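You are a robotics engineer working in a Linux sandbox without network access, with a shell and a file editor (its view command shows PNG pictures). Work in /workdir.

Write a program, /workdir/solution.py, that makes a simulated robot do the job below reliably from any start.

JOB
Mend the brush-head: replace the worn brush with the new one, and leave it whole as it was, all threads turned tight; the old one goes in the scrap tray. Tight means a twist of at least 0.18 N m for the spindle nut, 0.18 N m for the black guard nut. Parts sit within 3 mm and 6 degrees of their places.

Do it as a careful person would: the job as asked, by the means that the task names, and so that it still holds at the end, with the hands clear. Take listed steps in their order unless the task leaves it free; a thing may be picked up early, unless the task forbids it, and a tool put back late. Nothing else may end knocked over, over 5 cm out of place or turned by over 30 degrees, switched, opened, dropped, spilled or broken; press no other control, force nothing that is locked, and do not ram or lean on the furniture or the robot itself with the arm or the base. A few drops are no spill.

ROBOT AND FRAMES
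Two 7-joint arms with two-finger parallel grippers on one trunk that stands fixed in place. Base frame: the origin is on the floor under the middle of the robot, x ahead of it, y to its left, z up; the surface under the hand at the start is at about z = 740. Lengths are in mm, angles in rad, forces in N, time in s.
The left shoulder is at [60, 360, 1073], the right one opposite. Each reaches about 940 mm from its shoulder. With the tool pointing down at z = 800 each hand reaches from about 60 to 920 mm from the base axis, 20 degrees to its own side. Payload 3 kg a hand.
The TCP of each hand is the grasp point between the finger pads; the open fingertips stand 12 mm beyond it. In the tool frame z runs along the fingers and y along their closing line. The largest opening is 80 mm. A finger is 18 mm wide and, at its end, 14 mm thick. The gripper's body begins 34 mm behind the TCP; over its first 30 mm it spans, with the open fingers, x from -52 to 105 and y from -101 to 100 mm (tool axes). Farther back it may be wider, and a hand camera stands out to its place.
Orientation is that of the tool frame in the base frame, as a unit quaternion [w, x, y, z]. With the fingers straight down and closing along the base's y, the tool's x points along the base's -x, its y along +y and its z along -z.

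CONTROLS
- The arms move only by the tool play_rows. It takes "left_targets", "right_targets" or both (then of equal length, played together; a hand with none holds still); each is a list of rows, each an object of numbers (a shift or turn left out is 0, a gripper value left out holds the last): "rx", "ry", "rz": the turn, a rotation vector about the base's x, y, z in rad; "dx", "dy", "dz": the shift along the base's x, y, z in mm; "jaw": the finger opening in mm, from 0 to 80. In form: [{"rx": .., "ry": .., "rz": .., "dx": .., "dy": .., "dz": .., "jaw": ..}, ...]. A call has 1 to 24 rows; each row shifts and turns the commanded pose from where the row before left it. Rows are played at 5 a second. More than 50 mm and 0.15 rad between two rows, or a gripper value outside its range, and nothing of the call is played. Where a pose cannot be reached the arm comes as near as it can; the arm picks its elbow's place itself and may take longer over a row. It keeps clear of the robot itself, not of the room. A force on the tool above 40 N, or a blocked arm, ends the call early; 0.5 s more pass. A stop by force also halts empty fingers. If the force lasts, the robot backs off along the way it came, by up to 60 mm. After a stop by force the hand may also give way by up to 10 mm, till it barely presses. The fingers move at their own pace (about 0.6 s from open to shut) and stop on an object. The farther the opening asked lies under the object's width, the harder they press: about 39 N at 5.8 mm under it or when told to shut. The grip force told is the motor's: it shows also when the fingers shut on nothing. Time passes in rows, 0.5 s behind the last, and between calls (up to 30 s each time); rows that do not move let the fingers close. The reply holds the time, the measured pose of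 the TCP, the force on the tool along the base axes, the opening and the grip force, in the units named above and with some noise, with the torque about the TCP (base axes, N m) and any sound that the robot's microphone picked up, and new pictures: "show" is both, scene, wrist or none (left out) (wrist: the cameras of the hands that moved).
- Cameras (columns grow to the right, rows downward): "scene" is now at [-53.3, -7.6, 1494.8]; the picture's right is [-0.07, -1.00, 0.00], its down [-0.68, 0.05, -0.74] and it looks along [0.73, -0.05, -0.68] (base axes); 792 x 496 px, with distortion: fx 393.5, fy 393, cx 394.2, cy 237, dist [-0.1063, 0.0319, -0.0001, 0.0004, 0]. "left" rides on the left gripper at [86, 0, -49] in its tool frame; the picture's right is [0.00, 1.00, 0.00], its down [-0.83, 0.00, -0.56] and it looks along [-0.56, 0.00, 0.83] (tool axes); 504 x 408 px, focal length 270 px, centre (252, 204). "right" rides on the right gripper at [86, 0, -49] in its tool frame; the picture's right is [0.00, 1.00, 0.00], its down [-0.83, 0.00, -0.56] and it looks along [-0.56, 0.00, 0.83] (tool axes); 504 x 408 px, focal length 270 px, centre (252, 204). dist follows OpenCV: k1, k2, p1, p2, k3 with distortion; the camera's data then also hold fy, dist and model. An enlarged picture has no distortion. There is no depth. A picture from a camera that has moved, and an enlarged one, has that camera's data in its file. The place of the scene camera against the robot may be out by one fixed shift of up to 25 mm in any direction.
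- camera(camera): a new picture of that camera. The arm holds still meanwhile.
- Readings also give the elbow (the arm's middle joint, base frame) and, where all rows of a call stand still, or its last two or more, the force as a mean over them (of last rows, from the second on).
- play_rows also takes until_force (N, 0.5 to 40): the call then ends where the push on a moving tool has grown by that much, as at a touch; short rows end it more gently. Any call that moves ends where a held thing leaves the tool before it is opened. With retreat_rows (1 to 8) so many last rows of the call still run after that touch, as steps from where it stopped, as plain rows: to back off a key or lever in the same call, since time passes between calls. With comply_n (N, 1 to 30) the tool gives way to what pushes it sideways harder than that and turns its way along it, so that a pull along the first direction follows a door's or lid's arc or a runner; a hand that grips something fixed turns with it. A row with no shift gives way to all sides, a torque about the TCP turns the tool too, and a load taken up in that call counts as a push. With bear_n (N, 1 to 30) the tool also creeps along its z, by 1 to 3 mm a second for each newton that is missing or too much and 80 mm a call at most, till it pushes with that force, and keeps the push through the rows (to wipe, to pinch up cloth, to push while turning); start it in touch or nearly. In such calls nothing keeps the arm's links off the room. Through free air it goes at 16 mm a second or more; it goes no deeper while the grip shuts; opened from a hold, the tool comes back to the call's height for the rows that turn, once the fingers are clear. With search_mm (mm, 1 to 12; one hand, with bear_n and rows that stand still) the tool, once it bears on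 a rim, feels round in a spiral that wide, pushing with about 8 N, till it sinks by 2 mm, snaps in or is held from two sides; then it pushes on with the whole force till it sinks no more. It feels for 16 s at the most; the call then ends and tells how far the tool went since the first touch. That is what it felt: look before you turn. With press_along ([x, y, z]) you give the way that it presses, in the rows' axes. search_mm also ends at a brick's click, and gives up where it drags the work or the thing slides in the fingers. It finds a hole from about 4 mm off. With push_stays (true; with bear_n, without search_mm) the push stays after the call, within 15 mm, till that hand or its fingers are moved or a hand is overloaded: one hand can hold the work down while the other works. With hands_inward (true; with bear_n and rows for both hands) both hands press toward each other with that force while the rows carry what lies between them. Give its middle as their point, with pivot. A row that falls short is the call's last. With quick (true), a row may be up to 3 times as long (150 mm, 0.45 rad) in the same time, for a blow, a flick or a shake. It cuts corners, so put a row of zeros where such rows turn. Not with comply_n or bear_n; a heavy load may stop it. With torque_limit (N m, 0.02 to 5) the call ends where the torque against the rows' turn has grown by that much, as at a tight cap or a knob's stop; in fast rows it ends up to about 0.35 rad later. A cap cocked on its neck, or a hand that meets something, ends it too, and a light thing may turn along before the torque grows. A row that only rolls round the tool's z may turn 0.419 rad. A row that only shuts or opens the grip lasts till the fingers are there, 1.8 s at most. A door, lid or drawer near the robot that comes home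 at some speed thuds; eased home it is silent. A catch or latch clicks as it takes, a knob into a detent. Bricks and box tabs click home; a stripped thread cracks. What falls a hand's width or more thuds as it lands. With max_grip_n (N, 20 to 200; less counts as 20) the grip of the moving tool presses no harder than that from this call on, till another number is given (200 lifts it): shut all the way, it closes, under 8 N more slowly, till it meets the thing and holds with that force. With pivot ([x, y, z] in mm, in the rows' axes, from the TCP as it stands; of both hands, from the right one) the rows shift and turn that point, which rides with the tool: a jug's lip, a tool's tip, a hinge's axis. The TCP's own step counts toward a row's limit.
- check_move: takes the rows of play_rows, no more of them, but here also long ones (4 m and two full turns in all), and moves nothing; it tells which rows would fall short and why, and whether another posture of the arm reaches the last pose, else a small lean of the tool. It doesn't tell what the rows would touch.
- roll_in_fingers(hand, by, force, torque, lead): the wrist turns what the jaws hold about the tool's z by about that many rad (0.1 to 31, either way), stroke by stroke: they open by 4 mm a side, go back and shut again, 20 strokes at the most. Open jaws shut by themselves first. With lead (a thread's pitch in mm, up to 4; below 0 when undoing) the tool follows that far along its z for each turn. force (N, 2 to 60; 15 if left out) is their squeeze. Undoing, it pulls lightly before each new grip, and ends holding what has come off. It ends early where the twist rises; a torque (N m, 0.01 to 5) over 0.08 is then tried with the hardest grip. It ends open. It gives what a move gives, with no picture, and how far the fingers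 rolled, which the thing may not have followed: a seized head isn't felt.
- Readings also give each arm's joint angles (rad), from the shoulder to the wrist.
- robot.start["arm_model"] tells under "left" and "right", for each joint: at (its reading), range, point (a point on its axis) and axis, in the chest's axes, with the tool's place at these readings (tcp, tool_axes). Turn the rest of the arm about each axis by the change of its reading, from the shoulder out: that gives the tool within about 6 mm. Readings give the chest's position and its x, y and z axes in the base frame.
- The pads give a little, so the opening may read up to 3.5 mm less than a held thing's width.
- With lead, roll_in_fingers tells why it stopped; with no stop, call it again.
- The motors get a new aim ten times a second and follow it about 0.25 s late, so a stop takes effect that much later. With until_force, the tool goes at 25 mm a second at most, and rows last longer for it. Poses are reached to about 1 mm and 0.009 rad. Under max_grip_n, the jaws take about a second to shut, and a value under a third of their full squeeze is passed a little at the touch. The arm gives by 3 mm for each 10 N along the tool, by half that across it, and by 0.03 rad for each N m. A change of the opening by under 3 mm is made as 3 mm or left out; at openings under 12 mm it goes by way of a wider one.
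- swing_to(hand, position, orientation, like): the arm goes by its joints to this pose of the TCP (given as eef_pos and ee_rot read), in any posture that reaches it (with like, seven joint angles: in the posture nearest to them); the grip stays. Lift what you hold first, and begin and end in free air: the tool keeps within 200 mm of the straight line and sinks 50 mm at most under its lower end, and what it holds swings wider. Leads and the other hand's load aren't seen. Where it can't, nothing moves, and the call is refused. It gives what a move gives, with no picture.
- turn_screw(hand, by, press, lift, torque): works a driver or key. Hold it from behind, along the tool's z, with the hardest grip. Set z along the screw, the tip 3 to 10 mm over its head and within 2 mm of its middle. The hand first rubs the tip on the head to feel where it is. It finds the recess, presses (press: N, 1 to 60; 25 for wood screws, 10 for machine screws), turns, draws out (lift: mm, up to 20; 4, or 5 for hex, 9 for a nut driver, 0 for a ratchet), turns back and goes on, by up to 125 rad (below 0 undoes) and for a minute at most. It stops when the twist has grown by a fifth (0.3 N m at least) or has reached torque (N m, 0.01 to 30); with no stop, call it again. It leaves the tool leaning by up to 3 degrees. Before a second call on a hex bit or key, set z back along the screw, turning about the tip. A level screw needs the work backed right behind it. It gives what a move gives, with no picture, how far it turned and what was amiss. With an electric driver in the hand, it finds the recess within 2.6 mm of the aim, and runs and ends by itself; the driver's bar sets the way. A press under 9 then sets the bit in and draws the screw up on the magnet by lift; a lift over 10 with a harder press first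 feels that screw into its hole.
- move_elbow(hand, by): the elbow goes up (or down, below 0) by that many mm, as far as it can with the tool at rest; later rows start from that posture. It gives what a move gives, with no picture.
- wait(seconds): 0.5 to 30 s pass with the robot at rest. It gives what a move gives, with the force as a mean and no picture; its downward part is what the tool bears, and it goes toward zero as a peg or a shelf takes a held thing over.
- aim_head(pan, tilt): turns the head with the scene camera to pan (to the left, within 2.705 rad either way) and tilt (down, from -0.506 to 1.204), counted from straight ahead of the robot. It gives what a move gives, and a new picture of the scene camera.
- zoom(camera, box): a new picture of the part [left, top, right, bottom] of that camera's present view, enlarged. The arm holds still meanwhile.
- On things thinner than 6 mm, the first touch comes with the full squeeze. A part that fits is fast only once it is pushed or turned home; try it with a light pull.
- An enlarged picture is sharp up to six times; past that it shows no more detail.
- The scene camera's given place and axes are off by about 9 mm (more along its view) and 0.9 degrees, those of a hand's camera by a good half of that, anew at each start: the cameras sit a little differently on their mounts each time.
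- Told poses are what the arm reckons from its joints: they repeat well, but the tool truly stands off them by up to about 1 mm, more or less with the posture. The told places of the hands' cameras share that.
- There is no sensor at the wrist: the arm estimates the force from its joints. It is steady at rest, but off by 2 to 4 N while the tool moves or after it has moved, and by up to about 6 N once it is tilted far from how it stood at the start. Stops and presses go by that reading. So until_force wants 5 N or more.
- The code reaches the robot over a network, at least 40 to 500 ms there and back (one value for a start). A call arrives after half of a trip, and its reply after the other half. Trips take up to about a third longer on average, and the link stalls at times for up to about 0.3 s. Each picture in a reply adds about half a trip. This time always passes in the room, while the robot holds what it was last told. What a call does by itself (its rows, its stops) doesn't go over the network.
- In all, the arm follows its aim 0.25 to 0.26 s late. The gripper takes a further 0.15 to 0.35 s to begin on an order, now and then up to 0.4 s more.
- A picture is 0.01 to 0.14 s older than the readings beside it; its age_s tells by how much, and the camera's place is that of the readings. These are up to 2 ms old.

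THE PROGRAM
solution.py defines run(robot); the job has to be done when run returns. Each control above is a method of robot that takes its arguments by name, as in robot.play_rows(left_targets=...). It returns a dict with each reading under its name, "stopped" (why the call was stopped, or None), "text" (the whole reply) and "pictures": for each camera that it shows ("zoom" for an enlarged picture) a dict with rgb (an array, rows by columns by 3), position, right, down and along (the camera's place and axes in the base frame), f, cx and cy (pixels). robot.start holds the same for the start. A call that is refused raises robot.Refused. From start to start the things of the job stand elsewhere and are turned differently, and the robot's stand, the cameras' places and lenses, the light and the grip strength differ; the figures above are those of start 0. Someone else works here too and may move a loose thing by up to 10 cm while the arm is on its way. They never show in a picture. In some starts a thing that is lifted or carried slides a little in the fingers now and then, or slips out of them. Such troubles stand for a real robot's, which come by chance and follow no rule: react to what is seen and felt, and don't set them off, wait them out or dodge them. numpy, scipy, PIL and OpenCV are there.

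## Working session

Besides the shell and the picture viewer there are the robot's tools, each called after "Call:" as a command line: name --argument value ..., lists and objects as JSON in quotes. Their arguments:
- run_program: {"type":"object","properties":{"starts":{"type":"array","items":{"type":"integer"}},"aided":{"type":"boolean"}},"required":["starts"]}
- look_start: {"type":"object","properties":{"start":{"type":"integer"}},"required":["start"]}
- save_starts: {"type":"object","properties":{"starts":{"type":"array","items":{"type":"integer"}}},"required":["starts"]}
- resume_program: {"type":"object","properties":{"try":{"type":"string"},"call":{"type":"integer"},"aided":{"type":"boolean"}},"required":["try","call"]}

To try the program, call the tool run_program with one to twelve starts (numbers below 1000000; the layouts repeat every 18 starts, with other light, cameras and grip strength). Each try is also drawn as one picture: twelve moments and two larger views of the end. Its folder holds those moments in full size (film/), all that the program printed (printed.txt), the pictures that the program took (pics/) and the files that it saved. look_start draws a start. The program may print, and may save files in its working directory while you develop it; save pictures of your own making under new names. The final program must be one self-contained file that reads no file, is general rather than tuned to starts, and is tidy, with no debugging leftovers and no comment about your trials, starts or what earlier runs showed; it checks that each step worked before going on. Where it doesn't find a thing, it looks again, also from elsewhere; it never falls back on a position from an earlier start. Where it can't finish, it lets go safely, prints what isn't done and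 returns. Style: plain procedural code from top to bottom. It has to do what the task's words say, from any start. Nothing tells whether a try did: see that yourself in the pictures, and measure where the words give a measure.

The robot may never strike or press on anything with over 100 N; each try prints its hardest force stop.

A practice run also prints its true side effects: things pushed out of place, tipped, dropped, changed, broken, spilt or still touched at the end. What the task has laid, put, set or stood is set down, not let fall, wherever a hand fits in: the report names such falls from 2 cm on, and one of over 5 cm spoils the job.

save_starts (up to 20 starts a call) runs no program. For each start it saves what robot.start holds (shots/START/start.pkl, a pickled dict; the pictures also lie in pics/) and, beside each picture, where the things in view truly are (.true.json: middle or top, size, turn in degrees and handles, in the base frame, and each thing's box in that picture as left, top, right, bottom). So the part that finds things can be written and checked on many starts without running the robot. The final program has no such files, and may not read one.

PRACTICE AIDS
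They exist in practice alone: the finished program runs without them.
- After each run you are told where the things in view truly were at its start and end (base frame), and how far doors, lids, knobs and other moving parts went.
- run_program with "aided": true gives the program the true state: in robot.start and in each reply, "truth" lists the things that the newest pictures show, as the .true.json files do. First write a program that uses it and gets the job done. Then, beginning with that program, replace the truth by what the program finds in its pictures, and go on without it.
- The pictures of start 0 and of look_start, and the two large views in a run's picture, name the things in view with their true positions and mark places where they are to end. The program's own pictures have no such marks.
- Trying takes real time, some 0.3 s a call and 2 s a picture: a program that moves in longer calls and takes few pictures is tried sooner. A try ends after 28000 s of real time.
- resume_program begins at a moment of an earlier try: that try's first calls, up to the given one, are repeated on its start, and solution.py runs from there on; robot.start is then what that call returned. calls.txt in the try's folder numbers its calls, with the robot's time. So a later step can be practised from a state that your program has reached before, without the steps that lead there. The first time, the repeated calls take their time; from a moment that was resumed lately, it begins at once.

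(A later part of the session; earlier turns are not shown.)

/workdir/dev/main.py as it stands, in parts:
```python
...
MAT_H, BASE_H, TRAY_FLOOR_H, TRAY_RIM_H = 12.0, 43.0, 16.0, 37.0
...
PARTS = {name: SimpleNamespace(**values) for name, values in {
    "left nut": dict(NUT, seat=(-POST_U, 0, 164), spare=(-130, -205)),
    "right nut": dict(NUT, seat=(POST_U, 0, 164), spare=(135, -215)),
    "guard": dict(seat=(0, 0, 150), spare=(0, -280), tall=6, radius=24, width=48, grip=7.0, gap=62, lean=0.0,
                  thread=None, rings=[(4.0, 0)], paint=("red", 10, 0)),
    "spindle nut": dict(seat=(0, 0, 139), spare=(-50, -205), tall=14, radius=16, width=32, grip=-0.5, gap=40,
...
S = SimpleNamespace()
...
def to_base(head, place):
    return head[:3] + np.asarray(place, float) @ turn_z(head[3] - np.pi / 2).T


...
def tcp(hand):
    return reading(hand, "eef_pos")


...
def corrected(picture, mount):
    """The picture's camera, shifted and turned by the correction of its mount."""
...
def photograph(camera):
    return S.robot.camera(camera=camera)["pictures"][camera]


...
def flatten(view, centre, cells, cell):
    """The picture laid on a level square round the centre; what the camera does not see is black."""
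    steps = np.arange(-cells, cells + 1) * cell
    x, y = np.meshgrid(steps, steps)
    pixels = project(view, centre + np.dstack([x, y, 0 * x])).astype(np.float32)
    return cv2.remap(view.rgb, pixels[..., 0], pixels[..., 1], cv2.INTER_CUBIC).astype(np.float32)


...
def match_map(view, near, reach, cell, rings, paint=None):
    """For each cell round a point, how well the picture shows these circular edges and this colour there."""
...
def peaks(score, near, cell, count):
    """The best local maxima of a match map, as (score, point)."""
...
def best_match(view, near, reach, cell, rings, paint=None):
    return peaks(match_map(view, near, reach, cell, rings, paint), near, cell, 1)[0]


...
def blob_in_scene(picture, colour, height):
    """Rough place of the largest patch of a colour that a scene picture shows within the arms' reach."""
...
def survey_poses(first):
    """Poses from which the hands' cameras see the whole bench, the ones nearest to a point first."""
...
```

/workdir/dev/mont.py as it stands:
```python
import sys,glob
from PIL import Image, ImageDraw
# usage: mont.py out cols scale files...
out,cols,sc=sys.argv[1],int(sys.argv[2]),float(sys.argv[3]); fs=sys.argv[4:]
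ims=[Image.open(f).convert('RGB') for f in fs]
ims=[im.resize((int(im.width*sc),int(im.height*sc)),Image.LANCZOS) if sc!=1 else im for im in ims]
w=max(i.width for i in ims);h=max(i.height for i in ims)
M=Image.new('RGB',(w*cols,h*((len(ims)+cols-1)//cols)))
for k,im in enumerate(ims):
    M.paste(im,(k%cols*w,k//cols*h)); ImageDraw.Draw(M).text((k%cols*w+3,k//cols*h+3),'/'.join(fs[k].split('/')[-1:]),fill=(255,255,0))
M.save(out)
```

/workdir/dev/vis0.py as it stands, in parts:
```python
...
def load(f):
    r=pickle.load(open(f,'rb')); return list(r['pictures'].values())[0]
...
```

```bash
            poses.append((hand, point, yaw, point + turn_z(yaw) @ [80.0, 0, 0]))
    return sorted(poses, key=lambda pose: np.linalg.norm((pose[3] - first)[:2]))


def survey(name, first):
    """Searches the bench for a part, beginning round a point."""
    part = PARTS[name]
    for hand, point, yaw, middle in survey_poses(first):
        travel(hand, point, yaw, gap=80)
        view = look(hand)
        found = [spot(view, hand, name, np.r_[middle[:2], S.head[hand][2] + floor + part.tall], 230)
                 for floor in (0.0, MAT_H)]
        dbg("survey", name, [(round(float(s), 2), to_head(S.head[hand], p)) for s, p, _ in found], true(name))  #D
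        score, place, direction = max(found, key=lambda match: match[0])
        if score > 0.3:
            ray = place - view.centre
            level = S.head[hand][2] + floor_height(hand, place) + part.tall
            S.loose[name], S.direction[name] = place + ray * (level - place[2]) / ray[2], direction
            return
    raise Setback(f"the {name} was not found")


def spot_tray(view, hand, near):
    """The middle of the yellow tray's rim, if the picture shows all of it."""
    near = np.r_[near[:2], S.head[hand][2] + TRAY_RIM_H]
    mask = coloured(flatten(view, near, 125, 2.0), "yellow").astype(np.uint8)
    mask = cv2.morphologyEx(cv2.morphologyEx(mask, cv2.MORPH_OPEN, np.ones((2, 2))), cv2.MORPH_CLOSE, np.ones((5, 5)))
    for outline in cv2.findContours(mask, cv2.RETR_EXTERNAL, cv2.CHAIN_APPROX_SIMPLE)[0]:
        middle, size, _ = cv2.minAreaRect(outline)
        if 2 * min(size) > 115 and 2 * max(size) < 160:
            dbg("tray", to_head(S.head[hand], near + np.r_[(np.array(middle) - 125) * 2, 0]), size)  #D
            return near + np.r_[(np.array(middle) - 125) * 2, 0]
    return None


def find_tray():
    rough = blob_in_scene(photograph("scene"), "yellow", TRAY_RIM_H)
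    for hand, point, yaw, middle in survey_poses(tcp("right") if rough is None else rough):
        travel(hand, point, yaw, gap=80)
        S.tray = spot_tray(look(hand), hand, middle)
        if S.tray is not None:
            return
    raise Setback("the scrap tray was not found")


# ---------------------------------------------------------------- choosing a grasp

def gripper_points(gap):
    """Points that fill the gripper's body, camera, wrist and fingers, in the tool frame."""
    half = gap / 2
    boxes = [(-24, 24, -101, 101, -100, -34), (-52, -24, -18, 18, -100, -40), (24, 105, -18, 18, -80, -36),
             (-50, 50, -50, 50, -200, -100), (-9, 9, half, half + 15, -34, 12), (-9, 9, -half - 15, -half, -34, 12)]
    grids = [np.meshgrid(*[np.linspace(low, high, int((high - low) / 8) + 2) for low, high in np.reshape(box, (3, 2))])
             for box in boxes]
    return np.vstack([np.stack(grid, -1).reshape(-1, 3) for grid in grids])


def obstacles(hand, name):
    """Everything but the named part, as upright blocks (u, v, half length, half width, top, turn)."""
    head = S.head[hand]
    blocks = [(0, 5, 360, 150, MAT_H, 0), (0, 0, 108, 58, BASE_H, 0), (0, 0, 6, 6, 136, 0),
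              (POST_U, 0, 6, 6, 159, 0), (-POST_U, 0, 6, 6, 159, 0), (-190, 270, 220, 100, 265, 0)]
    if S.tray is not None:
        u, v, _ = to_head(head, S.tray)
        blocks += [(u + shift, v, 3, 65, TRAY_RIM_H, 0) for shift in (-63, 63)]
        blocks += [(u, v + shift, 65, 3, TRAY_RIM_H, 0) for shift in (-63, 63)]
    places = {other: PARTS[other].seat for other in S.seated}
    places.update({other: to_head(head, point) for other, point in S.loose.items()})
    for other, (u, v, top) in places.items():
        radius = PARTS[other].radius
        if other == name:
            continue
        if other == "guard":
            turn = S.direction[other] - head[3] + np.pi / 2 if other in S.loose else 0
            blocks += [(u, v, 95, 24, top, turn), (u, v, 49, 24, top + 8, turn)]
        elif "brush" in other:
            blocks += [(u, v, 15, 15, top, 0)] + [(u, v, 41, 17, top - 12, k * np.pi / 4) for k in range(4)]
        else:
            blocks.append((u, v, radius, radius, top, 0))
    return blocks


def clearance(hand, name, top, yaw, lean):
    """How far the open gripper stays from everything else when it takes the part at this place."""
    part = PARTS[name]
    points = grip_point(name, top, lean) + gripper_points(part.gap + 4) @ tool_axes(yaw, lean).T
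    points = to_head(S.head[hand], points)
    least = np.inf
    for u, v, length, width, height, turn in obstacles(hand, name):
        if height > top[2] - S.head[hand][2] - part.tall + 3:
            local = (points - [u, v, 0]) @ turn_z(turn)
            gaps = np.c_[np.abs(local[:, :2]) - [length, width], local[:, 2] - height]
            least = min(least, (np.linalg.norm(np.maximum(gaps, 0), axis=1) + np.minimum(gaps.max(1), 0)).min())
    return least


def grip_point(name, top, lean):
    """Where the TCP goes so that the fingers' lowest corners reach as deep as the part allows."""
    def depth(angle):
        return 12 * np.cos(angle) + 9 * abs(np.sin(angle))
    part = PARTS[name]
    return top + UP * (part.grip + depth(lean) - depth(part.lean))


def wrist_allows(hand, point, yaw, lean):
    """Keeps the last joint off its ends and a slanted tool well off the line of the forearm."""
    angle = np.degrees(SIDE[hand] * (yaw - bearing(hand, point)))
    if lean > 0.1:
        allowed = 100 <= angle <= 162 - 0.12 * max(0, 650 - span(hand, point))
    else:
        allowed = -90 <= angle <= 180
    return allowed and span(hand, point) > 250 and in_reach(hand, point, yaw, lean)


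def choose_yaw(hand, name, top, lean):
    """The roomiest way to take a loose part with this hand and lean, as (clearance, yaw)."""
    liked = S.head[hand][3] + SIDE[hand] * (np.pi if lean > 0.1 else np.pi / 2)
    if name == "guard":
        yaws = [liked + wrap(S.direction[name] - liked, np.pi)]
    else:
        yaws = liked + np.radians(np.arange(-270, 271, 10))
    options = [(clearance(hand, name, top, yaw, lean), yaw) for yaw in yaws
               if wrist_allows(hand, grip_point(name, top, lean), yaw, lean)]
    return max(options, key=lambda option: min(option[0], 10) - 2 * abs(option[1] - liked), default=(-np.inf, liked))


def work_pose(hand, name):
    """Yaw and lean with which this hand meets the part's seat."""
    yaw, lean, point = S.head[hand][3], PARTS[name].lean, seat(hand, name)
    if lean:
        return yaw + SIDE[hand] * np.pi, lean
    if name == "guard":
        return yaw + SIDE[hand] * np.pi / 2, 0.0
    return yaw, 0.0 if in_reach(hand, point + UP * 45, yaw, 0.0) else OUTREACH


def stroke_ends(hand, name, lean):
    """The yaws between which the wrist turns a nut; the second is the farther anticlockwise."""
    middle = bearing(hand, seat(hand, name))
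    if lean:
        return middle - np.pi / 3, middle + np.pi / 3
    middle += SIDE[hand] * np.pi / 4
    return middle - 0.75 * np.pi, middle + 0.75 * np.pi


# ---------------------------------------------------------------- taking and setting down

def place_in_hand(hand, name, picture):
    """Where the held part's bore is against the TCP, in axes that turn with the yaw; None if not seen."""
    part, aim = PARTS[name], S.aim[hand]
    frame = turn_z(np.arctan2(-measured_axes(hand)[0, 1], measured_axes(hand)[1, 1]))
    expected = tcp(hand) - grip_point(name, np.zeros(3), aim.lean) - frame[:, 0] * POST_U * (name == "guard")
    view = corrected(picture, S.mount[hand])
    score, point = best_match(view, expected, 10, 0.4, part.rings[:2])
    dbg("in hand", name, round(float(score), 2), (sharpen(view, point, part.rings) - expected) @ frame, reading(hand, "width"), true(name), tcp(hand))  #D
    return (sharpen(view, point, part.rings) - expected) @ frame if score > 0.2 else None


def close_on(hand, name, top, yaw, lean):
    """Lowers the open fingers round a part and grips it."""
    point = grip_point(name, top, lean)
    if feel_to(hand, point):
        if tcp(hand)[2] > point[2] + 3 and feel_to(hand, point, 9) and tcp(hand)[2] > point[2] + 3:
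            raise Setback(f"something is in the way of the {name}")
        play(hand, rows_to(hand, tcp(hand) + UP * 1.2))
    grip(hand, name)


def pick(hand, name, yaw, lean):
    """Looks at a loose part from close by and takes it. Tells whether it still lay where it was thought to."""
    part, top = PARTS[name], S.loose[name]
    travel(hand, grip_point(name, top, lean) + UP * 50, yaw, lean, gap=min(80, part.gap + 24))
    score, seen, direction = spot(look(hand), hand, name, top, 60)
    dbg("pick", name, round(float(score), 2), seen - top, to_head(S.head[hand], seen), np.degrees(direction).round(1), true(name), seen)  #D
    if score < 0.3:
        survey(name, top)
        return False
    S.loose[name], S.direction[name] = seen, direction
    swing = wrap(direction - yaw, np.pi) if name == "guard" else 0.0
    if np.linalg.norm(seen - top) > 8 or abs(swing) > 0.15:
        return False
    move(hand, [{"jaw": part.gap + 4.0}] + rows_to(hand, grip_point(name, seen, lean) + UP * 30, yaw + swing))
    close_on(hand, name, seen, yaw, lean)
    if name != "guard" and lean == 0:
        for across in (yaw - SIDE[hand] * np.pi / 2, yaw + SIDE[hand] * np.pi / 2):
            if wrist_allows(hand, tcp(hand), across, lean) and clearance(hand, name, seen, across, lean) > 2:
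                move(hand, [{"jaw": part.gap + 4.0}] + rows_to(hand, tcp(hand) + UP * 25)
                     + rows_to(hand, yaw=across) + rows_to(hand, S.aim[hand].point - UP * 10))
                close_on(hand, name, seen, across, lean)
                break
    S.grasp = place_in_hand(hand, name, photograph(hand))
    S.held = name
    del S.loose[name]
    return True


def set_down(hand, name, place, yaw, lean):
    """Carries the held part to a place, lowers it until it rests there and lets go."""
    point = grip_point(name, place, lean)
    travel(hand, point + UP * 20, yaw, lean)
    if not feel_to(hand, point - UP * 8):
        raise Setback(f"the {name} found nothing to rest on")
    if tcp(hand)[2] > point[2] + 3:
        feel_to(hand, point - UP * 8, 8)
    dbg("set down", name, tcp(hand) - point)  #D
    S.loose[name], S.direction[name] = place, yaw
    let_go(hand, PARTS[name].gap + 4)


def park(hand, name):
    """Sets the held part down in front of the head."""
    part, lean = PARTS[name], S.aim[hand].lean
    lean = min((0.0, SLANT, OUTREACH), key=lambda known: abs(known - lean))
    place = to_base(S.head[hand], (*part.spare, part.tall))
    place += UP * floor_height(hand, place)
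    S.direction[name] = S.head[hand][3] + np.pi / 2
    set_down(hand, name, place, choose_yaw(hand, name, place, lean)[1], lean)


def fetch(hand, name, lean):
    """Gets a loose part into this hand with this lean; from an awkward place it is first brought to the front."""
    for _ in range(10):
        top = S.loose[name]
        room, yaw = choose_yaw(hand, name, top, lean)
        dbg("fetch", hand, name, round(room, 1), np.degrees(yaw).round())  #D
        if room > 2:
            if pick(hand, name, yaw, lean):
                return
            continue
        options = [(choose_yaw(helper, name, top, slant), helper, slant)
                   for slant in (0.0, OUTREACH, SLANT) for helper in sorted(SIDE, key=lambda h: span(h, top))]
        (room, yaw), helper, slant = max(options, key=lambda option: min(option[0][0], 4))
        dbg("relocate", helper, name, round(room, 1), np.degrees([yaw, slant]).round())  #D
        if room < -3:
            raise Setback(f"the {name} lies where no hand can get at it")
        if pick(helper, name, yaw, slant):
            park(helper, name)
    raise Setback(f"the {name} could not be picked up")


# ---------------------------------------------------------------- threads

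def comes_off(hand):
    """Pulls lightly on the gripped nut and tells whether it followed."""
    start, height = S.aim[hand].point, tcp(hand)[2]
    play(hand, rows_to(hand, start + UP * 4.5))
    dbg("pull", tcp(hand)[2] - height, reading(hand, "ft_force"))  #D
    if tcp(hand)[2] - height > 2.2:
        return True
    play(hand, rows_to(hand, start))
    return False


def regrip(hand, name, point, yaw):
    """Lets go of a nut, turns back above the guard's ribs and grips it again."""
    let_go(hand, PARTS[name].gap)
    lift = UP * (8 if PARTS[name].seat[0] else 0)
    rows = rows_to(hand, point + lift) + rows_to(hand, yaw=yaw, roll=0.41) + rows_to(hand, point)
    if not play(hand, rows):
        if S.reply["stopped"]:
            raise Setback(f"the fingers met something beside the {name}")
        play(hand, rows_to(hand, point))
    grip(hand, name)


def unscrew(hand, name, lean):
    """Turns the gripped nut anticlockwise, stroke by stroke, until it is free in the fingers."""
    pitch, free = PARTS[name].thread
    first, last = stroke_ends(hand, name, lean)
    low = grip_point(name, seat(hand, name), lean)
    turns = 0.0
    while turns < 14:
        start = S.aim[hand].yaw
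        point = low + UP * min(free, pitch * (turns + (last - start) / (2 * np.pi)))
        play(hand, rows_to(hand, point, last, roll=0.41))
        turns += (S.aim[hand].yaw - start) / (2 * np.pi)
        if turns * pitch > free - 0.8 and comes_off(hand):
            dbg("free after", turns)  #D
            return
        regrip(hand, name, point, first)
    raise Setback(f"the {name} does not come off")


def is_tight(hand):
    """Turns on in small steps while the twist builds up. The reading is noisy, so three are averaged."""
    twists = []
    for _ in range(10):
        play(hand, rows_to(hand, yaw=S.aim[hand].yaw - 0.04))
        twists.append(reading(hand, "wrist_torque")[2])
        dbg("twist", twists[-1], true(S.name))  #D
        if len(twists) >= 3 and not 0.12 < np.mean(twists[-3:]) < TIGHT_NM:
            break
    return np.mean(twists[-3:]) >= TIGHT_NM


def screw_down(hand, name, lean):
    """Turns the gripped nut, which rests on its thread, clockwise until it is tight."""
    pitch, free = PARTS[name].thread
    last, first = stroke_ends(hand, name, lean)
    low = np.r_[S.aim[hand].point[:2], grip_point(name, seat(hand, name), lean)[2]]
    play(hand, rows_to(hand, S.aim[hand].point - UP))
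    turns, tested = 0.0, False
    while turns < 12:
        start = S.aim[hand].yaw
        left = max(0.0, free - pitch * (turns + (start - last) / (2 * np.pi)))
        point = low + UP * left
        rows = rows_to(hand, point - UP * 0.7 * (turns < 1), last, roll=0.41 if left > 1.2 else 0.2)
        finished = play(hand, rows, torque_limit=TIGHT_NM)
        turns += (start - S.aim[hand].yaw) / (2 * np.pi)
        if not finished:
            dbg("stop after", turns)  #D
            if is_tight(hand):
                return turns
            if S.aim[hand].yaw - last > 0.5 and S.reply["stopped"] is None:
                continue
        if turns > 1.2 and not tested:
            tested = True
            if comes_off(hand):
                S.held = name
                raise Setback(f"the {name} did not take the thread")
        regrip(hand, name, point, first)
    raise Setback(f"the {name} does not get tight")


# ---------------------------------------------------------------- steps of the job

def take_from_head(hand, name):
    """Grips a seated part, unscrews it if it is a nut, and lifts it off."""
    part = PARTS[name]
    yaw, lean = work_pose(hand, name)
    over = np.r_[seat(hand, name)[:2], S.head[hand][2] + TRAVEL_H]
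    check_head(hand, over, S.head[hand][3] if name == "guard" else yaw, lean, gap=80)
    top = seat(hand, name)
    if part.thread:
        yaw = stroke_ends(hand, name, lean)[0]
    travel(hand, over, yaw, lean, gap=part.gap)
    move(hand, rows_to(hand, grip_point(name, top, lean) + UP * 25, step=25))
    close_on(hand, name, top, yaw, lean)
    dbg("gripped", name, reading(hand, "width"), tcp(hand) - grip_point(name, top, lean), true(name))  #D
    if part.thread:
        unscrew(hand, name, lean)
    S.seated.remove(name)
    S.held = name
    move(hand, rows_to(hand, np.r_[S.aim[hand].point[:2], S.head[hand][2] + TRAVEL_H], step=12))


def take_off(name):
    hand = nearer_hand(seat("right", name))
    if name in S.seated:
        take_from_head(hand, name)
    else:
        fetch(hand, name, work_pose(hand, name)[1])
    park(hand, name)


def scrap(name):
    """Takes the part off the head and sets it down in the tray."""
    hand = nearer_hand(S.tray)
    if name in S.seated:
        take_from_head(hand, name)
    else:
        fetch(hand, name, SLANT)
    head = S.head[hand]
    yaw = bearing(hand, S.tray) + SIDE[hand] * np.radians(152)
    travel(hand, np.r_[S.tray[:2], head[2] + TRAVEL_H] + turn_z(yaw) @ [175.0, 0, 0], yaw, SLANT)
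    tray = spot_tray(look(hand), hand, S.tray)
    if tray is None:
        park(hand, name)
        find_tray()
        raise Setback("the tray was not where it had been")
    S.tray = tray
    place = np.r_[tray[:2], head[2] + TRAY_FLOOR_H + PARTS[name].tall] + turn_z(yaw) @ [5.0, 0, 0]
    set_down(hand, name, place, yaw, SLANT)
    move(hand, rows_to(hand, S.aim[hand].point + UP * 70, step=25))
    score, seen, _ = spot(look(hand), hand, name, place, 30)
    dbg("in tray", round(float(score), 2), seen - tray, true(name))  #D
    if score < 0.25 or np.linalg.norm((seen - tray)[:2]) > 30:
        raise Setback(f"the {name} is not to be seen in the tray")


def insert(hand, name, point, rest_over):
    """Lowers the held part over its shaft to the given TCP point, probing round about where it catches."""
    probes = [(0, 0)] + [(radius, 2 * np.pi * k / count) for radius, count in ((1.4, 6), (2.8, 10))
                         for k in range(count)]
    for radius, angle in probes:
        goal = point + turn_z(angle) @ [radius, 0, 0]
        if radius:
            play(hand, rows_to(hand, S.aim[hand].point + UP * 3))
            play(hand, rows_to(hand, np.r_[goal[:2], S.aim[hand].point[2] + 1.5]))
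        for force in (6, 9):
            feel_to(hand, goal - UP * 4, force)
            dbg("insert", name, radius, force, tcp(hand) - point, reading(hand, "ft_force"))  #D
            if tcp(hand)[2] - point[2] < rest_over:
                return
    raise Setback(f"the {name} does not go over its shaft")


def put_on(name):
    """Fetches a part, sets it in its place on the head and, if it is a nut, screws it down."""
    part = PARTS[name]
    hand = nearer_hand(S.loose[name] if name == "new brush" else seat("right", name))
    yaw, lean = work_pose(hand, name)
    over = np.r_[seat(hand, name)[:2], S.head[hand][2] + TRAVEL_H]
    if name == "guard":
        check_head(hand, over, S.head[hand][3], lean, gap=80)
    fetch(hand, name, lean)
    if name == "guard":
        travel(hand, over, yaw, lean)
        picture = photograph(hand)
    else:
        picture = check_head(hand, over, yaw, lean)
    offset = place_in_hand(hand, name, picture)
    if offset is None or S.grasp is None or np.linalg.norm(offset - S.grasp) > 0.9:
        raise Setback(f"the {name} has shifted in the fingers")
    yaw = work_pose(hand, name)[0]
    if name == "guard":
        yaw += offset[1] / POST_U
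        offset[1] = 0
    elif lean == 0:
        offset[0] = 0
    if part.thread:
        yaw = stroke_ends(hand, name, lean)[1]
    rise = part.thread[1] if part.thread else 0.0
    point = grip_point(name, seat(hand, name), lean) + UP * rise - turn_z(yaw) @ offset
    tip = S.head[hand][2] + (159 if part.seat[2] > 145 else 136)
    above = grip_point(name, np.r_[point[:2], tip + part.tall + 10], lean)
    travel(hand, np.r_[point[:2], over[2]], yaw, lean)
    move(hand, rows_to(hand, above, step=20))
    insert(hand, name, point, 1.8 if part.thread else 2.7)
    if part.thread:
        S.held = None
        S.loose[name] = seat(hand, name) + UP * rise
        turns = screw_down(hand, name, lean)
        dbg("tight after", turns)  #D
        del S.loose[name]
    let_go(hand, part.gap)
    S.seated.add(name)
    move(hand, rows_to(hand, S.aim[hand].point + UP * 45, step=20))
    score, seen = best_match(look(hand), seat(hand, name) - turn_z(yaw)[:, 0] * POST_U * (name == "guard"), 10, 0.5, part.rings)
    dbg("seated", name, round(float(score), 2), seen - seat(hand, name), true(name))  #D


def make_safe():
    """Sets down whatever is held and lifts the hands clear."""
    for hand in SIDE:
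        if reading(hand, "finger_force") > 5:
            if S.held:
                park(hand, S.held)
            else:
                let_go(hand, min(80, max(reading(hand, "width") + 8, 34)))
        rows = rows_up(hand)
        if rows:
            move(hand, rows)


def persist(step, *arguments):
    """Does a step, and after a setback tries it again."""
    S.name = arguments[0] if arguments else ""  #D
    dbg("=====", step.__name__, *arguments)  #D
    for attempt in range(6):
        try:
            if attempt:
                make_safe()
            return step(*arguments)
        except Setback as setback:
            print(f"Setback: {setback}.")
            last = setback
    raise last


def prepare():
    for hand in SIDE:
        rest(hand)
    first = find_head()
    for hand in (first, "left" if first == "right" else "right"):
        calibrate(hand)
    find_tray()
    survey("new brush", to_base(S.head["left"], (-240, 0, 0)))


class Tap:  #D
    def __init__(s, robot): s.r = robot; s.Refused = robot.Refused; s.n = 0  #D
    def __getattr__(s, k):  #D
        def call(**kw):  #D
            S.calls[0] += 1; r = getattr(s.r, k)(**kw)  #D
            if r.get('truth'): S.truth = r['truth']  #D
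            if k == 'camera': S.log.append(f"[{S.reply['time_s']:.1f}|{S.calls[0]}] picture {s.n} {kw}"); s.n += 1  #D
            return r  #D
        return call  #D


def run(robot):
    S.calls, S.truth, S.log = [0], [], []  #D
    S.robot, S.reply = robot, robot.start
    S.robot = Tap(robot)  #D
    S.aim, S.head, S.mount = {}, {}, {hand: np.zeros(6) for hand in SIDE}
    S.seated, S.loose, S.direction = set(PARTS) - {"new brush"}, {}, {}
    S.held = S.grasp = S.tray = None
    for hand in SIDE:
        adopt_pose(hand)
    covers = ["left nut", "right nut", "guard", "spindle nut", "flange", "green brush", "spacer"]
    steps = ([("find the head, the tray and the new brush", prepare)]
             + [(f"take off the {name}", take_off, name) for name in covers]
             + [("put the worn brush in the scrap tray", scrap, "worn brush")]
             + [(f"fit the {name}", put_on, name) for name in ["new brush"] + covers[::-1]])
    steps = steps[:STEPS]  #D
    try:
        while steps:
            persist(*steps[0][1:])
            steps.pop(0)
    except (Setback, robot.Refused) as trouble:
        print(f"Gave up because {trouble}. Not done: " + "; ".join(step[0] for step in steps) + ".")
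    finally: open("log.txt", "w").write("\n".join(S.log))  #D
    try:
        make_safe()
        for hand in SIDE:
            rest(hand)
    except (Setback, robot.Refused) as trouble:
        print(f"The hands are not clear: {trouble}.")
    if not steps:
        print("The brush-head is mended.")
    dbg("END")  #D
E
cat > dev/build.sh <<'E'
#!/bin/bash
# build.sh [steps|final]
cd /workdir
if [ "$1" = final ]; then grep -v '#D$' dev/main.py | cat -s > /tmp/s.py; python - <<'P'
import re
s=open('/workdir/dev/main.py').read()
s='\n'.join(l for l in s.split('\n') if not l.endswith('#D'))
s=re.sub(r'\n{4,}','\n\n\n',s)
open('/workdir/solution.py','w').write(s)
P
else cp dev/main.py solution.py; echo "STEPS = ${1:-99}" >> solution.py; fi
python -c "import ast;ast.parse(open('/workdir/solution.py').read())"
E
chmod +x dev/build.sh; dev/build.sh 1
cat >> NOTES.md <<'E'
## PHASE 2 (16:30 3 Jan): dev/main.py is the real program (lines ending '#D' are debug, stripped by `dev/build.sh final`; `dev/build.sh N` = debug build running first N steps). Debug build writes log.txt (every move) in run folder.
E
python - <<'E'
import sys,pickle; sys.path.insert(0,'/workdir'); sys.path.insert(0,'/workdir/dev')
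import solution as s, numpy as np
from ik import layout
for n in list(range(18))+[19,29,47]:
    st=pickle.load(open(f'/workdir/shots/{n}/start.pkl','rb')); c,psi,nb,tr=layout(n%18)
    g=s.blob_in_scene(st['pictures']['scene'],'green',100); y=s.blob_in_scene(st['pictures']['scene'],'yellow',37)
    print(n,g if g is None else (g[:2]-c).round(),y if y is None else (y[:2]-tr[:2]).round())
E
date
```

```text
0 [-38.  14.] [-31.  18.]
1 [-40. -14.] [-631.  139.]
2 [-35.  15.] [-21.  24.]
3 [-21.   5.] [-597.  157.]
4 [-13.   1.] [6. 4.]
5 [-11.  11.] [-5. 20.]
6 [-34.  -7.] [-29.  -1.]
7 [-37.  18.] [-27.  24.]
8 [-27.   7.] [-20.  10.]
9 [-4. 14.] [ 1. 22.]
10 [-52.  -3.] [-45.   8.]
11 [-21.   6.] [-605.  189.]
12 [-12. -15.] [-577.   89.]
13 [-42.  27.] [-31.  37.]
14 [-22.  -6.] [-5. -2.]
15 [-34.  -1.] [-28.   5.]
16 [-23.  19.] [-4. 23.]
17 [-22.  -9.] [ -6. -12.]
19 [-60.   9.] [-57.  23.]
29 [-61.   2.] [-52.   8.]
47 [-45.  24.] [-633.  163.]
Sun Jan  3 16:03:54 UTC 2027
```

```bash
cd /workdir; python - <<'E'
s=open('dev/main.py').read()
s=s.replace('''    rough = blob_in_scene(photograph("scene"), "yellow", TRAY_RIM_H)
    for hand, point, yaw, middle in survey_poses(tcp("right") if rough is None else rough):
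''','''    for hand, point, yaw, middle in survey_poses(to_base(S.head["right"], (240, 0, 0))):
''')
open('dev/main.py','w').write(s)
E
dev/build.sh 1
```

```text
(no output)
```

Call:
run_program --starts '[11,4,7,1]' --aided true

```text
start 11: the program ran to its end; ended at 11 s after 7 calls; force stops 0; side effects: none; picture: runs/013_start11/film.png
truly, at the start (base frame, mm): new brush middle [758.0, 248.0, 766.0], turned -128.0 degrees; green brush middle [783.0, 45.0, 840.0], turned -78.0 degrees; steel flange middle [783.0, 45.0, 859.0], turned -78.0 degrees; brush guard middle [783.0, 45.0, 891.0], turned -78.0 degrees; spindle nut middle [783.0, 45.0, 872.0], turned -78.0 degrees; black guard nut middle [766.0, 121.0, 897.0], turned -78.0 degrees; black guard nut middle [799.0, -31.0, 897.0], turned -78.0 degrees; worn brush middle [783.0, 45.0, 800.0], turned -78.0 degrees; scrap tray top [916.0, -212.0, 756.0], turned -78.0 degrees
truly, at the end (base frame, mm): new brush middle [758.0, 248.0, 766.0], turned -128.0 degrees; green brush middle [783.0, 45.0, 840.0], turned -78.0 degrees; steel flange middle [783.0, 45.0, 859.0], turned -78.0 degrees; brush guard middle [783.0, 45.0, 891.0], turned -78.0 degrees; spindle nut middle [783.0, 45.0, 872.0], turned -78.0 degrees; black guard nut middle [766.0, 121.0, 897.0], turned -78.0 degrees; black guard nut middle [799.0, -31.0, 897.0], turned -78.0 degrees; worn brush middle [783.0, 45.0, 800.0], turned -78.0 degrees; scrap tray top [916.0, -212.0, 756.0], turned -78.0 degrees
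[0|0] ===== prepare
[4|3] rough [762.27  50.46 840.  ] [([783.0, 45.0, 840.0], -78.0, 0)]
[7|5] pair 0.5681993 [783.12  41.52 904.  ] 13.173663231936022
Gave up because row 1 steps farther than a row can; nothing moved. Not done: find the head, the tray and the new brush.
The hands are not clear: the left hand was held up: out of reach.
[11|7] END

start 4: the program ran to its end; ended at 12 s after 7 calls; force stops 0; side effects: none; picture: runs/013_start4/film.png
truly, at the start (base frame, mm): new brush middle [762.0, 113.0, 766.0], turned 149.0 degrees; green brush middle [691.0, -112.0, 840.0], turned -100.0 degrees; steel flange middle [691.0, -112.0, 859.0], turned -100.0 degrees; brush guard middle [691.0, -112.0, 891.0], turned -100.0 degrees; spindle nut middle [691.0, -112.0, 872.0], turned -100.0 degrees; black guard nut middle [704.0, -35.0, 897.0], turned -100.0 degrees; black guard nut middle [678.0, -188.0, 897.0], turned -100.0 degrees; worn brush middle [691.0, -112.0, 800.0], turned -100.0 degrees; scrap tray top [718.0, -400.0, 756.0], turned -100.0 degrees; polisher gearbox middle [691.0, -112.0, 826.0], turned -100.0 degrees; polisher kit board middle [696.0, -112.0, 751.0], turned -100.0 degrees
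truly, at the end (base frame, mm): new brush middle [762.0, 113.0, 766.0], turned 149.0 degrees; green brush middle [691.0, -112.0, 840.0], turned -100.0 degrees; steel flange middle [691.0, -112.0, 859.0], turned -100.0 degrees; brush guard middle [691.0, -112.0, 891.0], turned -100.0 degrees; spindle nut middle [691.0, -112.0, 872.0], turned -100.0 degrees; black guard nut middle [704.0, -35.0, 897.0], turned -100.0 degrees; black guard nut middle [678.0, -188.0, 897.0], turned -100.0 degrees; worn brush middle [691.0, -112.0, 800.0], turned -100.0 degrees; scrap tray top [718.0, -400.0, 756.0], turned -100.0 degrees
[0|0] ===== prepare
[4|3] rough [ 677.73 -110.52  840.  ] [([691.0, -112.0, 840.0], -100.0, 0)]
[8|5] pair 0.5060009 [ 686.42 -110.62  904.  ] -9.7178375569636
Gave up because row 1 steps farther than a row can; nothing moved. Not done: find the head, the tray and the new brush.
The hands are not clear: the right hand was held up: out of reach.
[12|7] END

start 7: the program ran to its end; ended at 205 s after 176 calls; force stops 0; side effects: none; picture: runs/013_start7/film.png
truly, at the start (base frame, mm): new brush middle [651.0, 370.0, 766.0], turned -140.0 degrees; green brush middle [625.0, 72.0, 840.0], turned -90.0 degrees; steel flange middle [625.0, 72.0, 859.0], turned -90.0 degrees; brush guard middle [625.0, 72.0, 891.0], turned -90.0 degrees; spindle nut middle [625.0, 72.0, 872.0], turned -90.0 degrees; black guard nut middle [626.0, 150.0, 897.0], turned -90.0 degrees; black guard nut middle [625.0, -6.0, 897.0], turned -90.0 degrees; worn brush middle [625.0, 72.0, 800.0], turned -90.0 degrees; scrap tray top [699.0, -208.0, 756.0], turned -90.0 degrees; scrap tray middle [699.0, -208.0, 764.0], turned -90.0 degrees;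 polisher gearbox middle [625.0, 72.0, 826.0], turned -90.0 degrees
truly, at the end (base frame, mm): new brush middle [651.0, 370.0, 766.0], turned -140.0 degrees; green brush middle [625.0, 72.0, 840.0], turned -90.0 degrees; steel flange middle [625.0, 72.0, 859.0], turned -90.0 degrees; brush guard middle [625.0, 72.0, 891.0], turned -90.0 degrees; spindle nut middle [625.0, 72.0, 872.0], turned -90.0 degrees; black guard nut middle [626.0, 150.0, 897.0], turned -90.0 degrees; black guard nut middle [625.0, -6.0, 897.0], turned -90.0 degrees; worn brush middle [625.0, 72.0, 800.0], turned -90.0 degrees; scrap tray top [699.0, -208.0, 756.0], turned -90.0 degrees
4836366798026
[135|117] pair 0.2289745 [629.04  74.91 904.  ] -3.494911393727432
Setback: the brush-head was not found.
[138|119] rough [596.67  90.04 840.  ] [([625.0, 72.0, 840.0], -90.0, 0)]
[141|121] pair 0.15727587 [577.44  85.76 904.  ] -36.94671388493473
[144|123] pair 0.16553652 [686.53 140.77 904.  ] -89.0891210010923
[146|125] pair 0.23514381 [630.38  69.1  904.  ] 4.5451562964644925
[146|126] rough [589.65  89.58 840.  ] [([625.0, 72.0, 840.0], -90.0, 0)]
[150|128] pair 0.15620533 [633.97 213.77 904.  ] 64.41067314680357
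[152|130] pair 0.17648277 [620.48 188.75 904.  ] 61.12360774299264
[154|132] pair 0.19267005 [625.92  71.53 904.  ] 1.5261548848703772
[154|133] rough [586.47  89.11 840.  ] [([625.0, 72.0, 840.0], -90.0, 0)]
[157|135] pair 0.20511968 [632.82 212.74 904.  ] 64.63555440894913
[158|137] pair 0.0 [586.47  89.11 904.  ] -90.0
[160|139] pair 0.18223025 [625.24  71.44 904.  ] 1.613830940928153
[160|140] rough [596.11  89.89 840.  ] [([625.0, 72.0, 840.0], -90.0, 0)]
[164|142] pair 0.14158233 [577.15  85.25 904.  ] -37.24637253565047
[165|144] pair 0.17641464 [690.79 176.76 904.  ] -64.05321179219769
[167|146] pair 0.23213926 [629.11  74.25 904.  ] -3.336242940250978
Setback: the brush-head was not found.
[170|148] rough [595.78  90.   840.  ] [([625.0, 72.0, 840.0], -90.0, 0)]
[174|150] pair 0.16593504 [638.16 214.03 904.  ] 64.91492389922661
[176|152] pair 0.18140888 [689.97 176.48 904.  ] -64.0258803469129
[179|154] pair 0.22816482 [629.9   68.63 904.  ] 4.31412328217935
[179|155] rough [589.57  89.   840.  ] [([625.0, 72.0, 840.0], -90.0, 0)]
[183|157] pair 0.16291226 [634.07 213.35 904.  ] 64.33654359469723
[184|159] pair 0.17786488 [622.57  67.67 904.  ] 2.970223366450035
[186|161] pair 0.2110221 [628.22  74.28 904.  ] -3.0678558791188038
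[186|162] rough [586.08  88.73 840.  ] [([625.0, 72.0, 840.0], -90.0, 0)]
[190|164] pair 0.17828396 [632.58 212.88 904.  ] 64.49278841068156
[191|166] pair 0.17489499 [617.86 189.87 904.  ] 61.85217408064382
[194|168] pair 0.17864147 [628.23  74.53 904.  ] -3.0001668912658075
[194|169] rough [596.21  90.03 840.  ] [([625.0, 72.0, 840.0], -90.0, 0)]
[197|171] pair 0.17932306 [636.06 212.74 904.  ] 64.30262226532855
[200|173] pair 0.17056938 [691.43 177.33 904.  ] -63.95782583835077
[202|175] pair 0.2265947 [629.83  68.79 904.  ] 4.552205932299366
Setback: the brush-head was not found.
Gave up because the brush-head was not found. Not done: find the head, the tray and the new brush.
[205|176] END

start 1: the program ran to its end; ended at 18 s after 11 calls; force stops 0; side effects: none; picture: runs/013_start1/film.png
truly, at the start (base frame, mm): new brush middle [756.0, 250.0, 766.0], turned -7.0 degrees; green brush middle [762.0, 11.0, 840.0], turned -76.0 degrees; steel flange middle [762.0, 11.0, 859.0], turned -76.0 degrees; brush guard middle [762.0, 11.0, 891.0], turned -76.0 degrees; spindle nut middle [762.0, 11.0, 872.0], turned -76.0 degrees; black guard nut middle [743.0, 87.0, 897.0], turned -76.0 degrees; black guard nut middle [780.0, -65.0, 897.0], turned -76.0 degrees; worn brush middle [762.0, 11.0, 800.0], turned -76.0 degrees; scrap tray top [901.0, -243.0, 756.0], turned -76.0 degrees; polisher gearbox middle [762.0, 11.0, 826.0], turned -76.0 degrees
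truly, at the end (base frame, mm): new brush middle [756.0, 250.0, 766.0], turned -7.0 degrees; green brush middle [762.0, 11.0, 840.0], turned -76.0 degrees; steel flange middle [762.0, 11.0, 859.0], turned -76.0 degrees; brush guard middle [762.0, 11.0, 891.0], turned -76.0 degrees; spindle nut middle [762.0, 11.0, 872.0], turned -76.0 degrees; black guard nut middle [743.0, 87.0, 897.0], turned -76.0 degrees; black guard nut middle [780.0, -65.0, 897.0], turned -76.0 degrees; worn brush middle [762.0, 11.0, 800.0], turned -76.0 degrees; scrap tray top [901.0, -243.0, 756.0], turned -76.0 degrees
[0|0] ===== prepare
[5|3] rough [721.35  -3.24 840.  ] [([762.0, 11.0, 840.0], -76.0, 0)]
[9|5] pair 0.48744705 [753.98   9.41 904.  ] 14.164501321207227
[12|7] cal [5] [758.59   9.15 736.87   0.25] [ 0.33  0.76 -3.25  2.83  1.07  0.37] [0.3 0.8 0.1 0.1 0.2]
[14|9] cal [5, 4] [758.93   9.03 737.09   0.25] [ 0.29  0.54 -3.17  1.64  0.77  0.02] [0.2 0.9 0.2 0.4 0.6 0.7 0.5 0.3 0.1]
Gave up because row 1 steps farther than a row can; nothing moved. Not done: find the head, the tray and the new brush.
The hands are not clear: the right hand was held up: out of reach.
[18|11] END
```

```bash
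cd /workdir; ls -la --time-style=full-iso runs/013_start*/printed.txt; ls runs/013_start7/pics | head -12; tail -n 3 runs/013_start1/calls.txt | cut -c1-400; python dev/mont.py /tmp/m1.png 3 1.2 $(ls runs/013_start7/pics/*left.png | head -4 | tail -3) $(ls runs/013_start11/pics/*left.png | tail -1) $(ls runs/013_start1/pics/*t.png | tail -2); cat runs/013_start7/pics/00[1-9]*left.json | head -c 1200
```

```text
-rw-r--r-- 1 agent agent  582 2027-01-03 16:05:15.580868401 +0000 runs/013_start1/printed.txt
-rw-r--r-- 1 agent agent  350 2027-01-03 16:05:09.684868666 +0000 runs/013_start11/printed.txt
-rw-r--r-- 1 agent agent  358 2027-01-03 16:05:10.748868618 +0000 runs/013_start4/printed.txt
-rw-r--r-- 1 agent agent 6846 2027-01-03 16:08:57.424858438 +0000 runs/013_start7/printed.txt
000_left.json
000_left.png
000_right.json
000_right.png
000_scene.json
000_scene.png
003_scene.json
003_scene.png
005_left.json
005_left.png
008_left.json
008_left.png
8 13.6 s play_rows
9 13.9 s camera
10 18.3 s play_rows
{"position": [444.0, 89.7, 1081.2], "right": [-0.0003, 1.0, -0.0014], "down": [0.8253, 0.001, 0.5647], "along": [0.5647, -0.001, -0.8253], "f": 270.5, "cx": 252.0, "cy": 204.0, "age_s": 0.044}{"position": [404.0, 47.7, 1081.0], "right": [0.0002, 1.0, -0.0011], "down": [0.8254, 0.0005, 0.5646], "along": [0.5646, -0.001, -0.8254], "f": 270.5, "cx": 252.0, "cy": 204.0, "age_s": 0.03}
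```

View /tmp/m1.png

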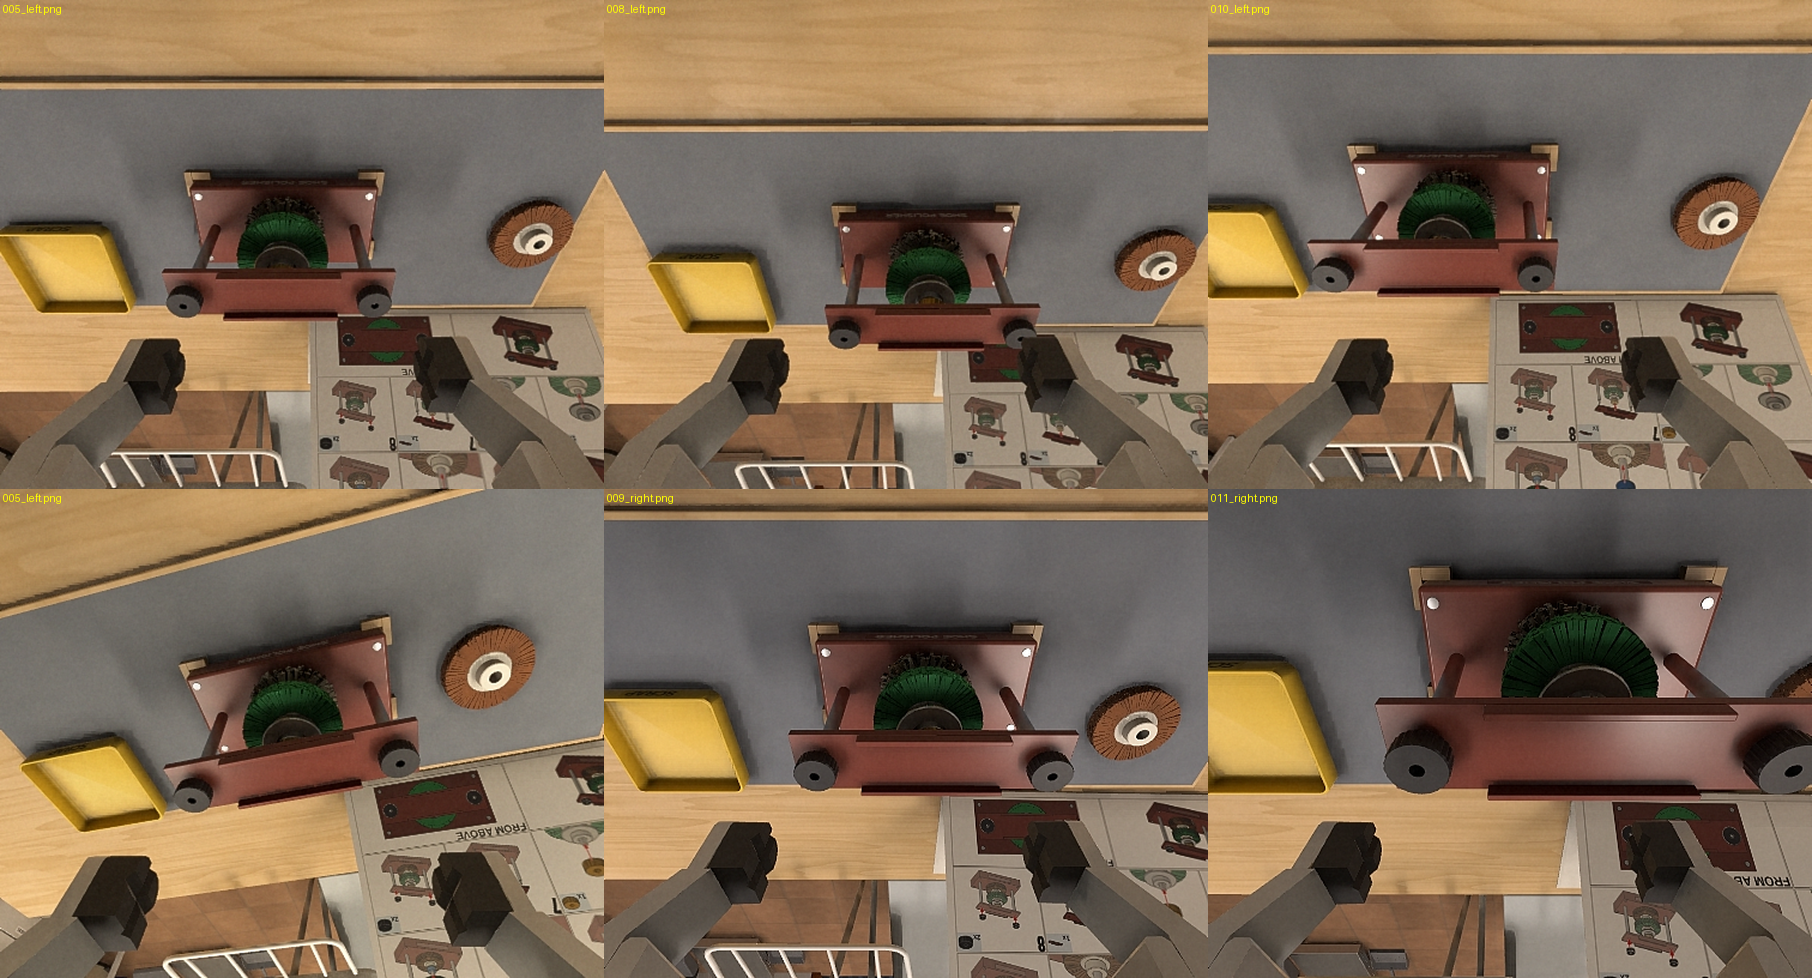

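```bash
cd /workdir; cat > dev/off.py <<'E'
import sys,json,glob,os; sys.path.insert(0,'/workdir/dev')
import numpy as np, cv2
from PIL import Image
import main as m
np.set_printoptions(suppress=True,precision=2,linewidth=200)
def pic(f):
    d={k:(np.array(v) if isinstance(v,list) else v) for k,v in json.load(open(f[:-4]+'.json')).items()}; d['rgb']=np.array(Image.open(f).convert('RGB')); return d
def save(ims,name='/tmp/m1.png',cols=6):
    h=max(i.shape[0] for i in ims); w=max(i.shape[1] for i in ims); M=np.zeros((h*((len(ims)+cols-1)//cols),w*min(cols,len(ims)),3),np.uint8)
    for k,i in enumerate(ims): M[k//cols*h:k//cols*h+i.shape[0],k%cols*w:k%cols*w+i.shape[1]]=i.clip(0,255)
    Image.fromarray(M).save(name)
def patch(v,p,half=25,cell=.25,t=''):
    im=m.flatten(v,np.array(p,float),int(half/cell),cell); im=(255*(im/255)**.7).astype(np.uint8).copy(); n=len(im)//2
    cv2.circle(im,(n,n),1,(0,255,0)); cv2.putText(im,t,(2,12),0,.42,(255,255,0)); return im
E
cat > /tmp/q.py <<'E'
import sys; sys.path.insert(0,'dev')
from off import *
nut=m.PARTS['left nut']; ims=[]
for f,c in (('runs/013_start7/pics/005_left.png',[625,72,904.]),('runs/013_start7/pics/010_left.png',[625,72,904.]),('runs/013_start11/pics/005_left.png',[783,45,904.])):
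    v=m.corrected(pic(f),np.zeros(6)); c=np.array(c)
    for s,p in m.peaks(m.match_map(v,c,170,.7,nut.rings,nut.paint),c,.7,6):
        print(round(s,2),p,[round(float(m.best_match(v,p,3,.7,[r])[0]),2) for r in nut.rings]); ims.append(patch(v,p,t='%.2f'%s))
save(ims)
E
python /tmp/q.py
```

```text
0.51 [621.97  -1.32 904.  ] [0.79, 0.56, 0.25]
0.45 [621.28 144.42 904.  ] [0.69, 0.44, 0.33]
0.25 [614.55   2.4  904.  ] [0.18, 0.46, 0.21]
0.24 [613.92 142.18 904.  ] [0.22, 0.45, 0.23]
0.23 [560.49 241.35 904.  ] [0.14, 0.52, 0.0]
0.21 [784.81 234.87 904.  ] [0.19, 0.24, 0.28]
0.54 [623.52 147.54 904.  ] [0.82, 0.53, 0.0]
0.52 [624.16   1.71 904.  ] [0.81, 0.51, 0.32]
0.27 [775.73 230.43 904.  ] [0.43, 0.26, 0.0]
0.25 [617.82   7.27 904.  ] [0.22, 0.42, 0.26]
0.23 [712.4  212.08 904.  ] [0.35, 0.22, 0.27]
0.22 [542.59  44.38 904.  ] [0.52, 0.0, 0.0]
0.6 [764.95 119.65 904.  ] [0.87, 0.66, 0.49]
0.57 [801.24 -36.47 904.  ] [0.87, 0.64, 0.28]
0.42 [698.3 165.4 904. ] [0.88, 0.0, 0.0]
0.25 [791.86 -32.13 904.  ] [0.17, 0.46, 0.3]
0.23 [701.22 169.86 904.  ] [0.0, 0.24, 0.77]
0.23 [756.58 115.2  904.  ] [0.2, 0.47, 0.0]
```

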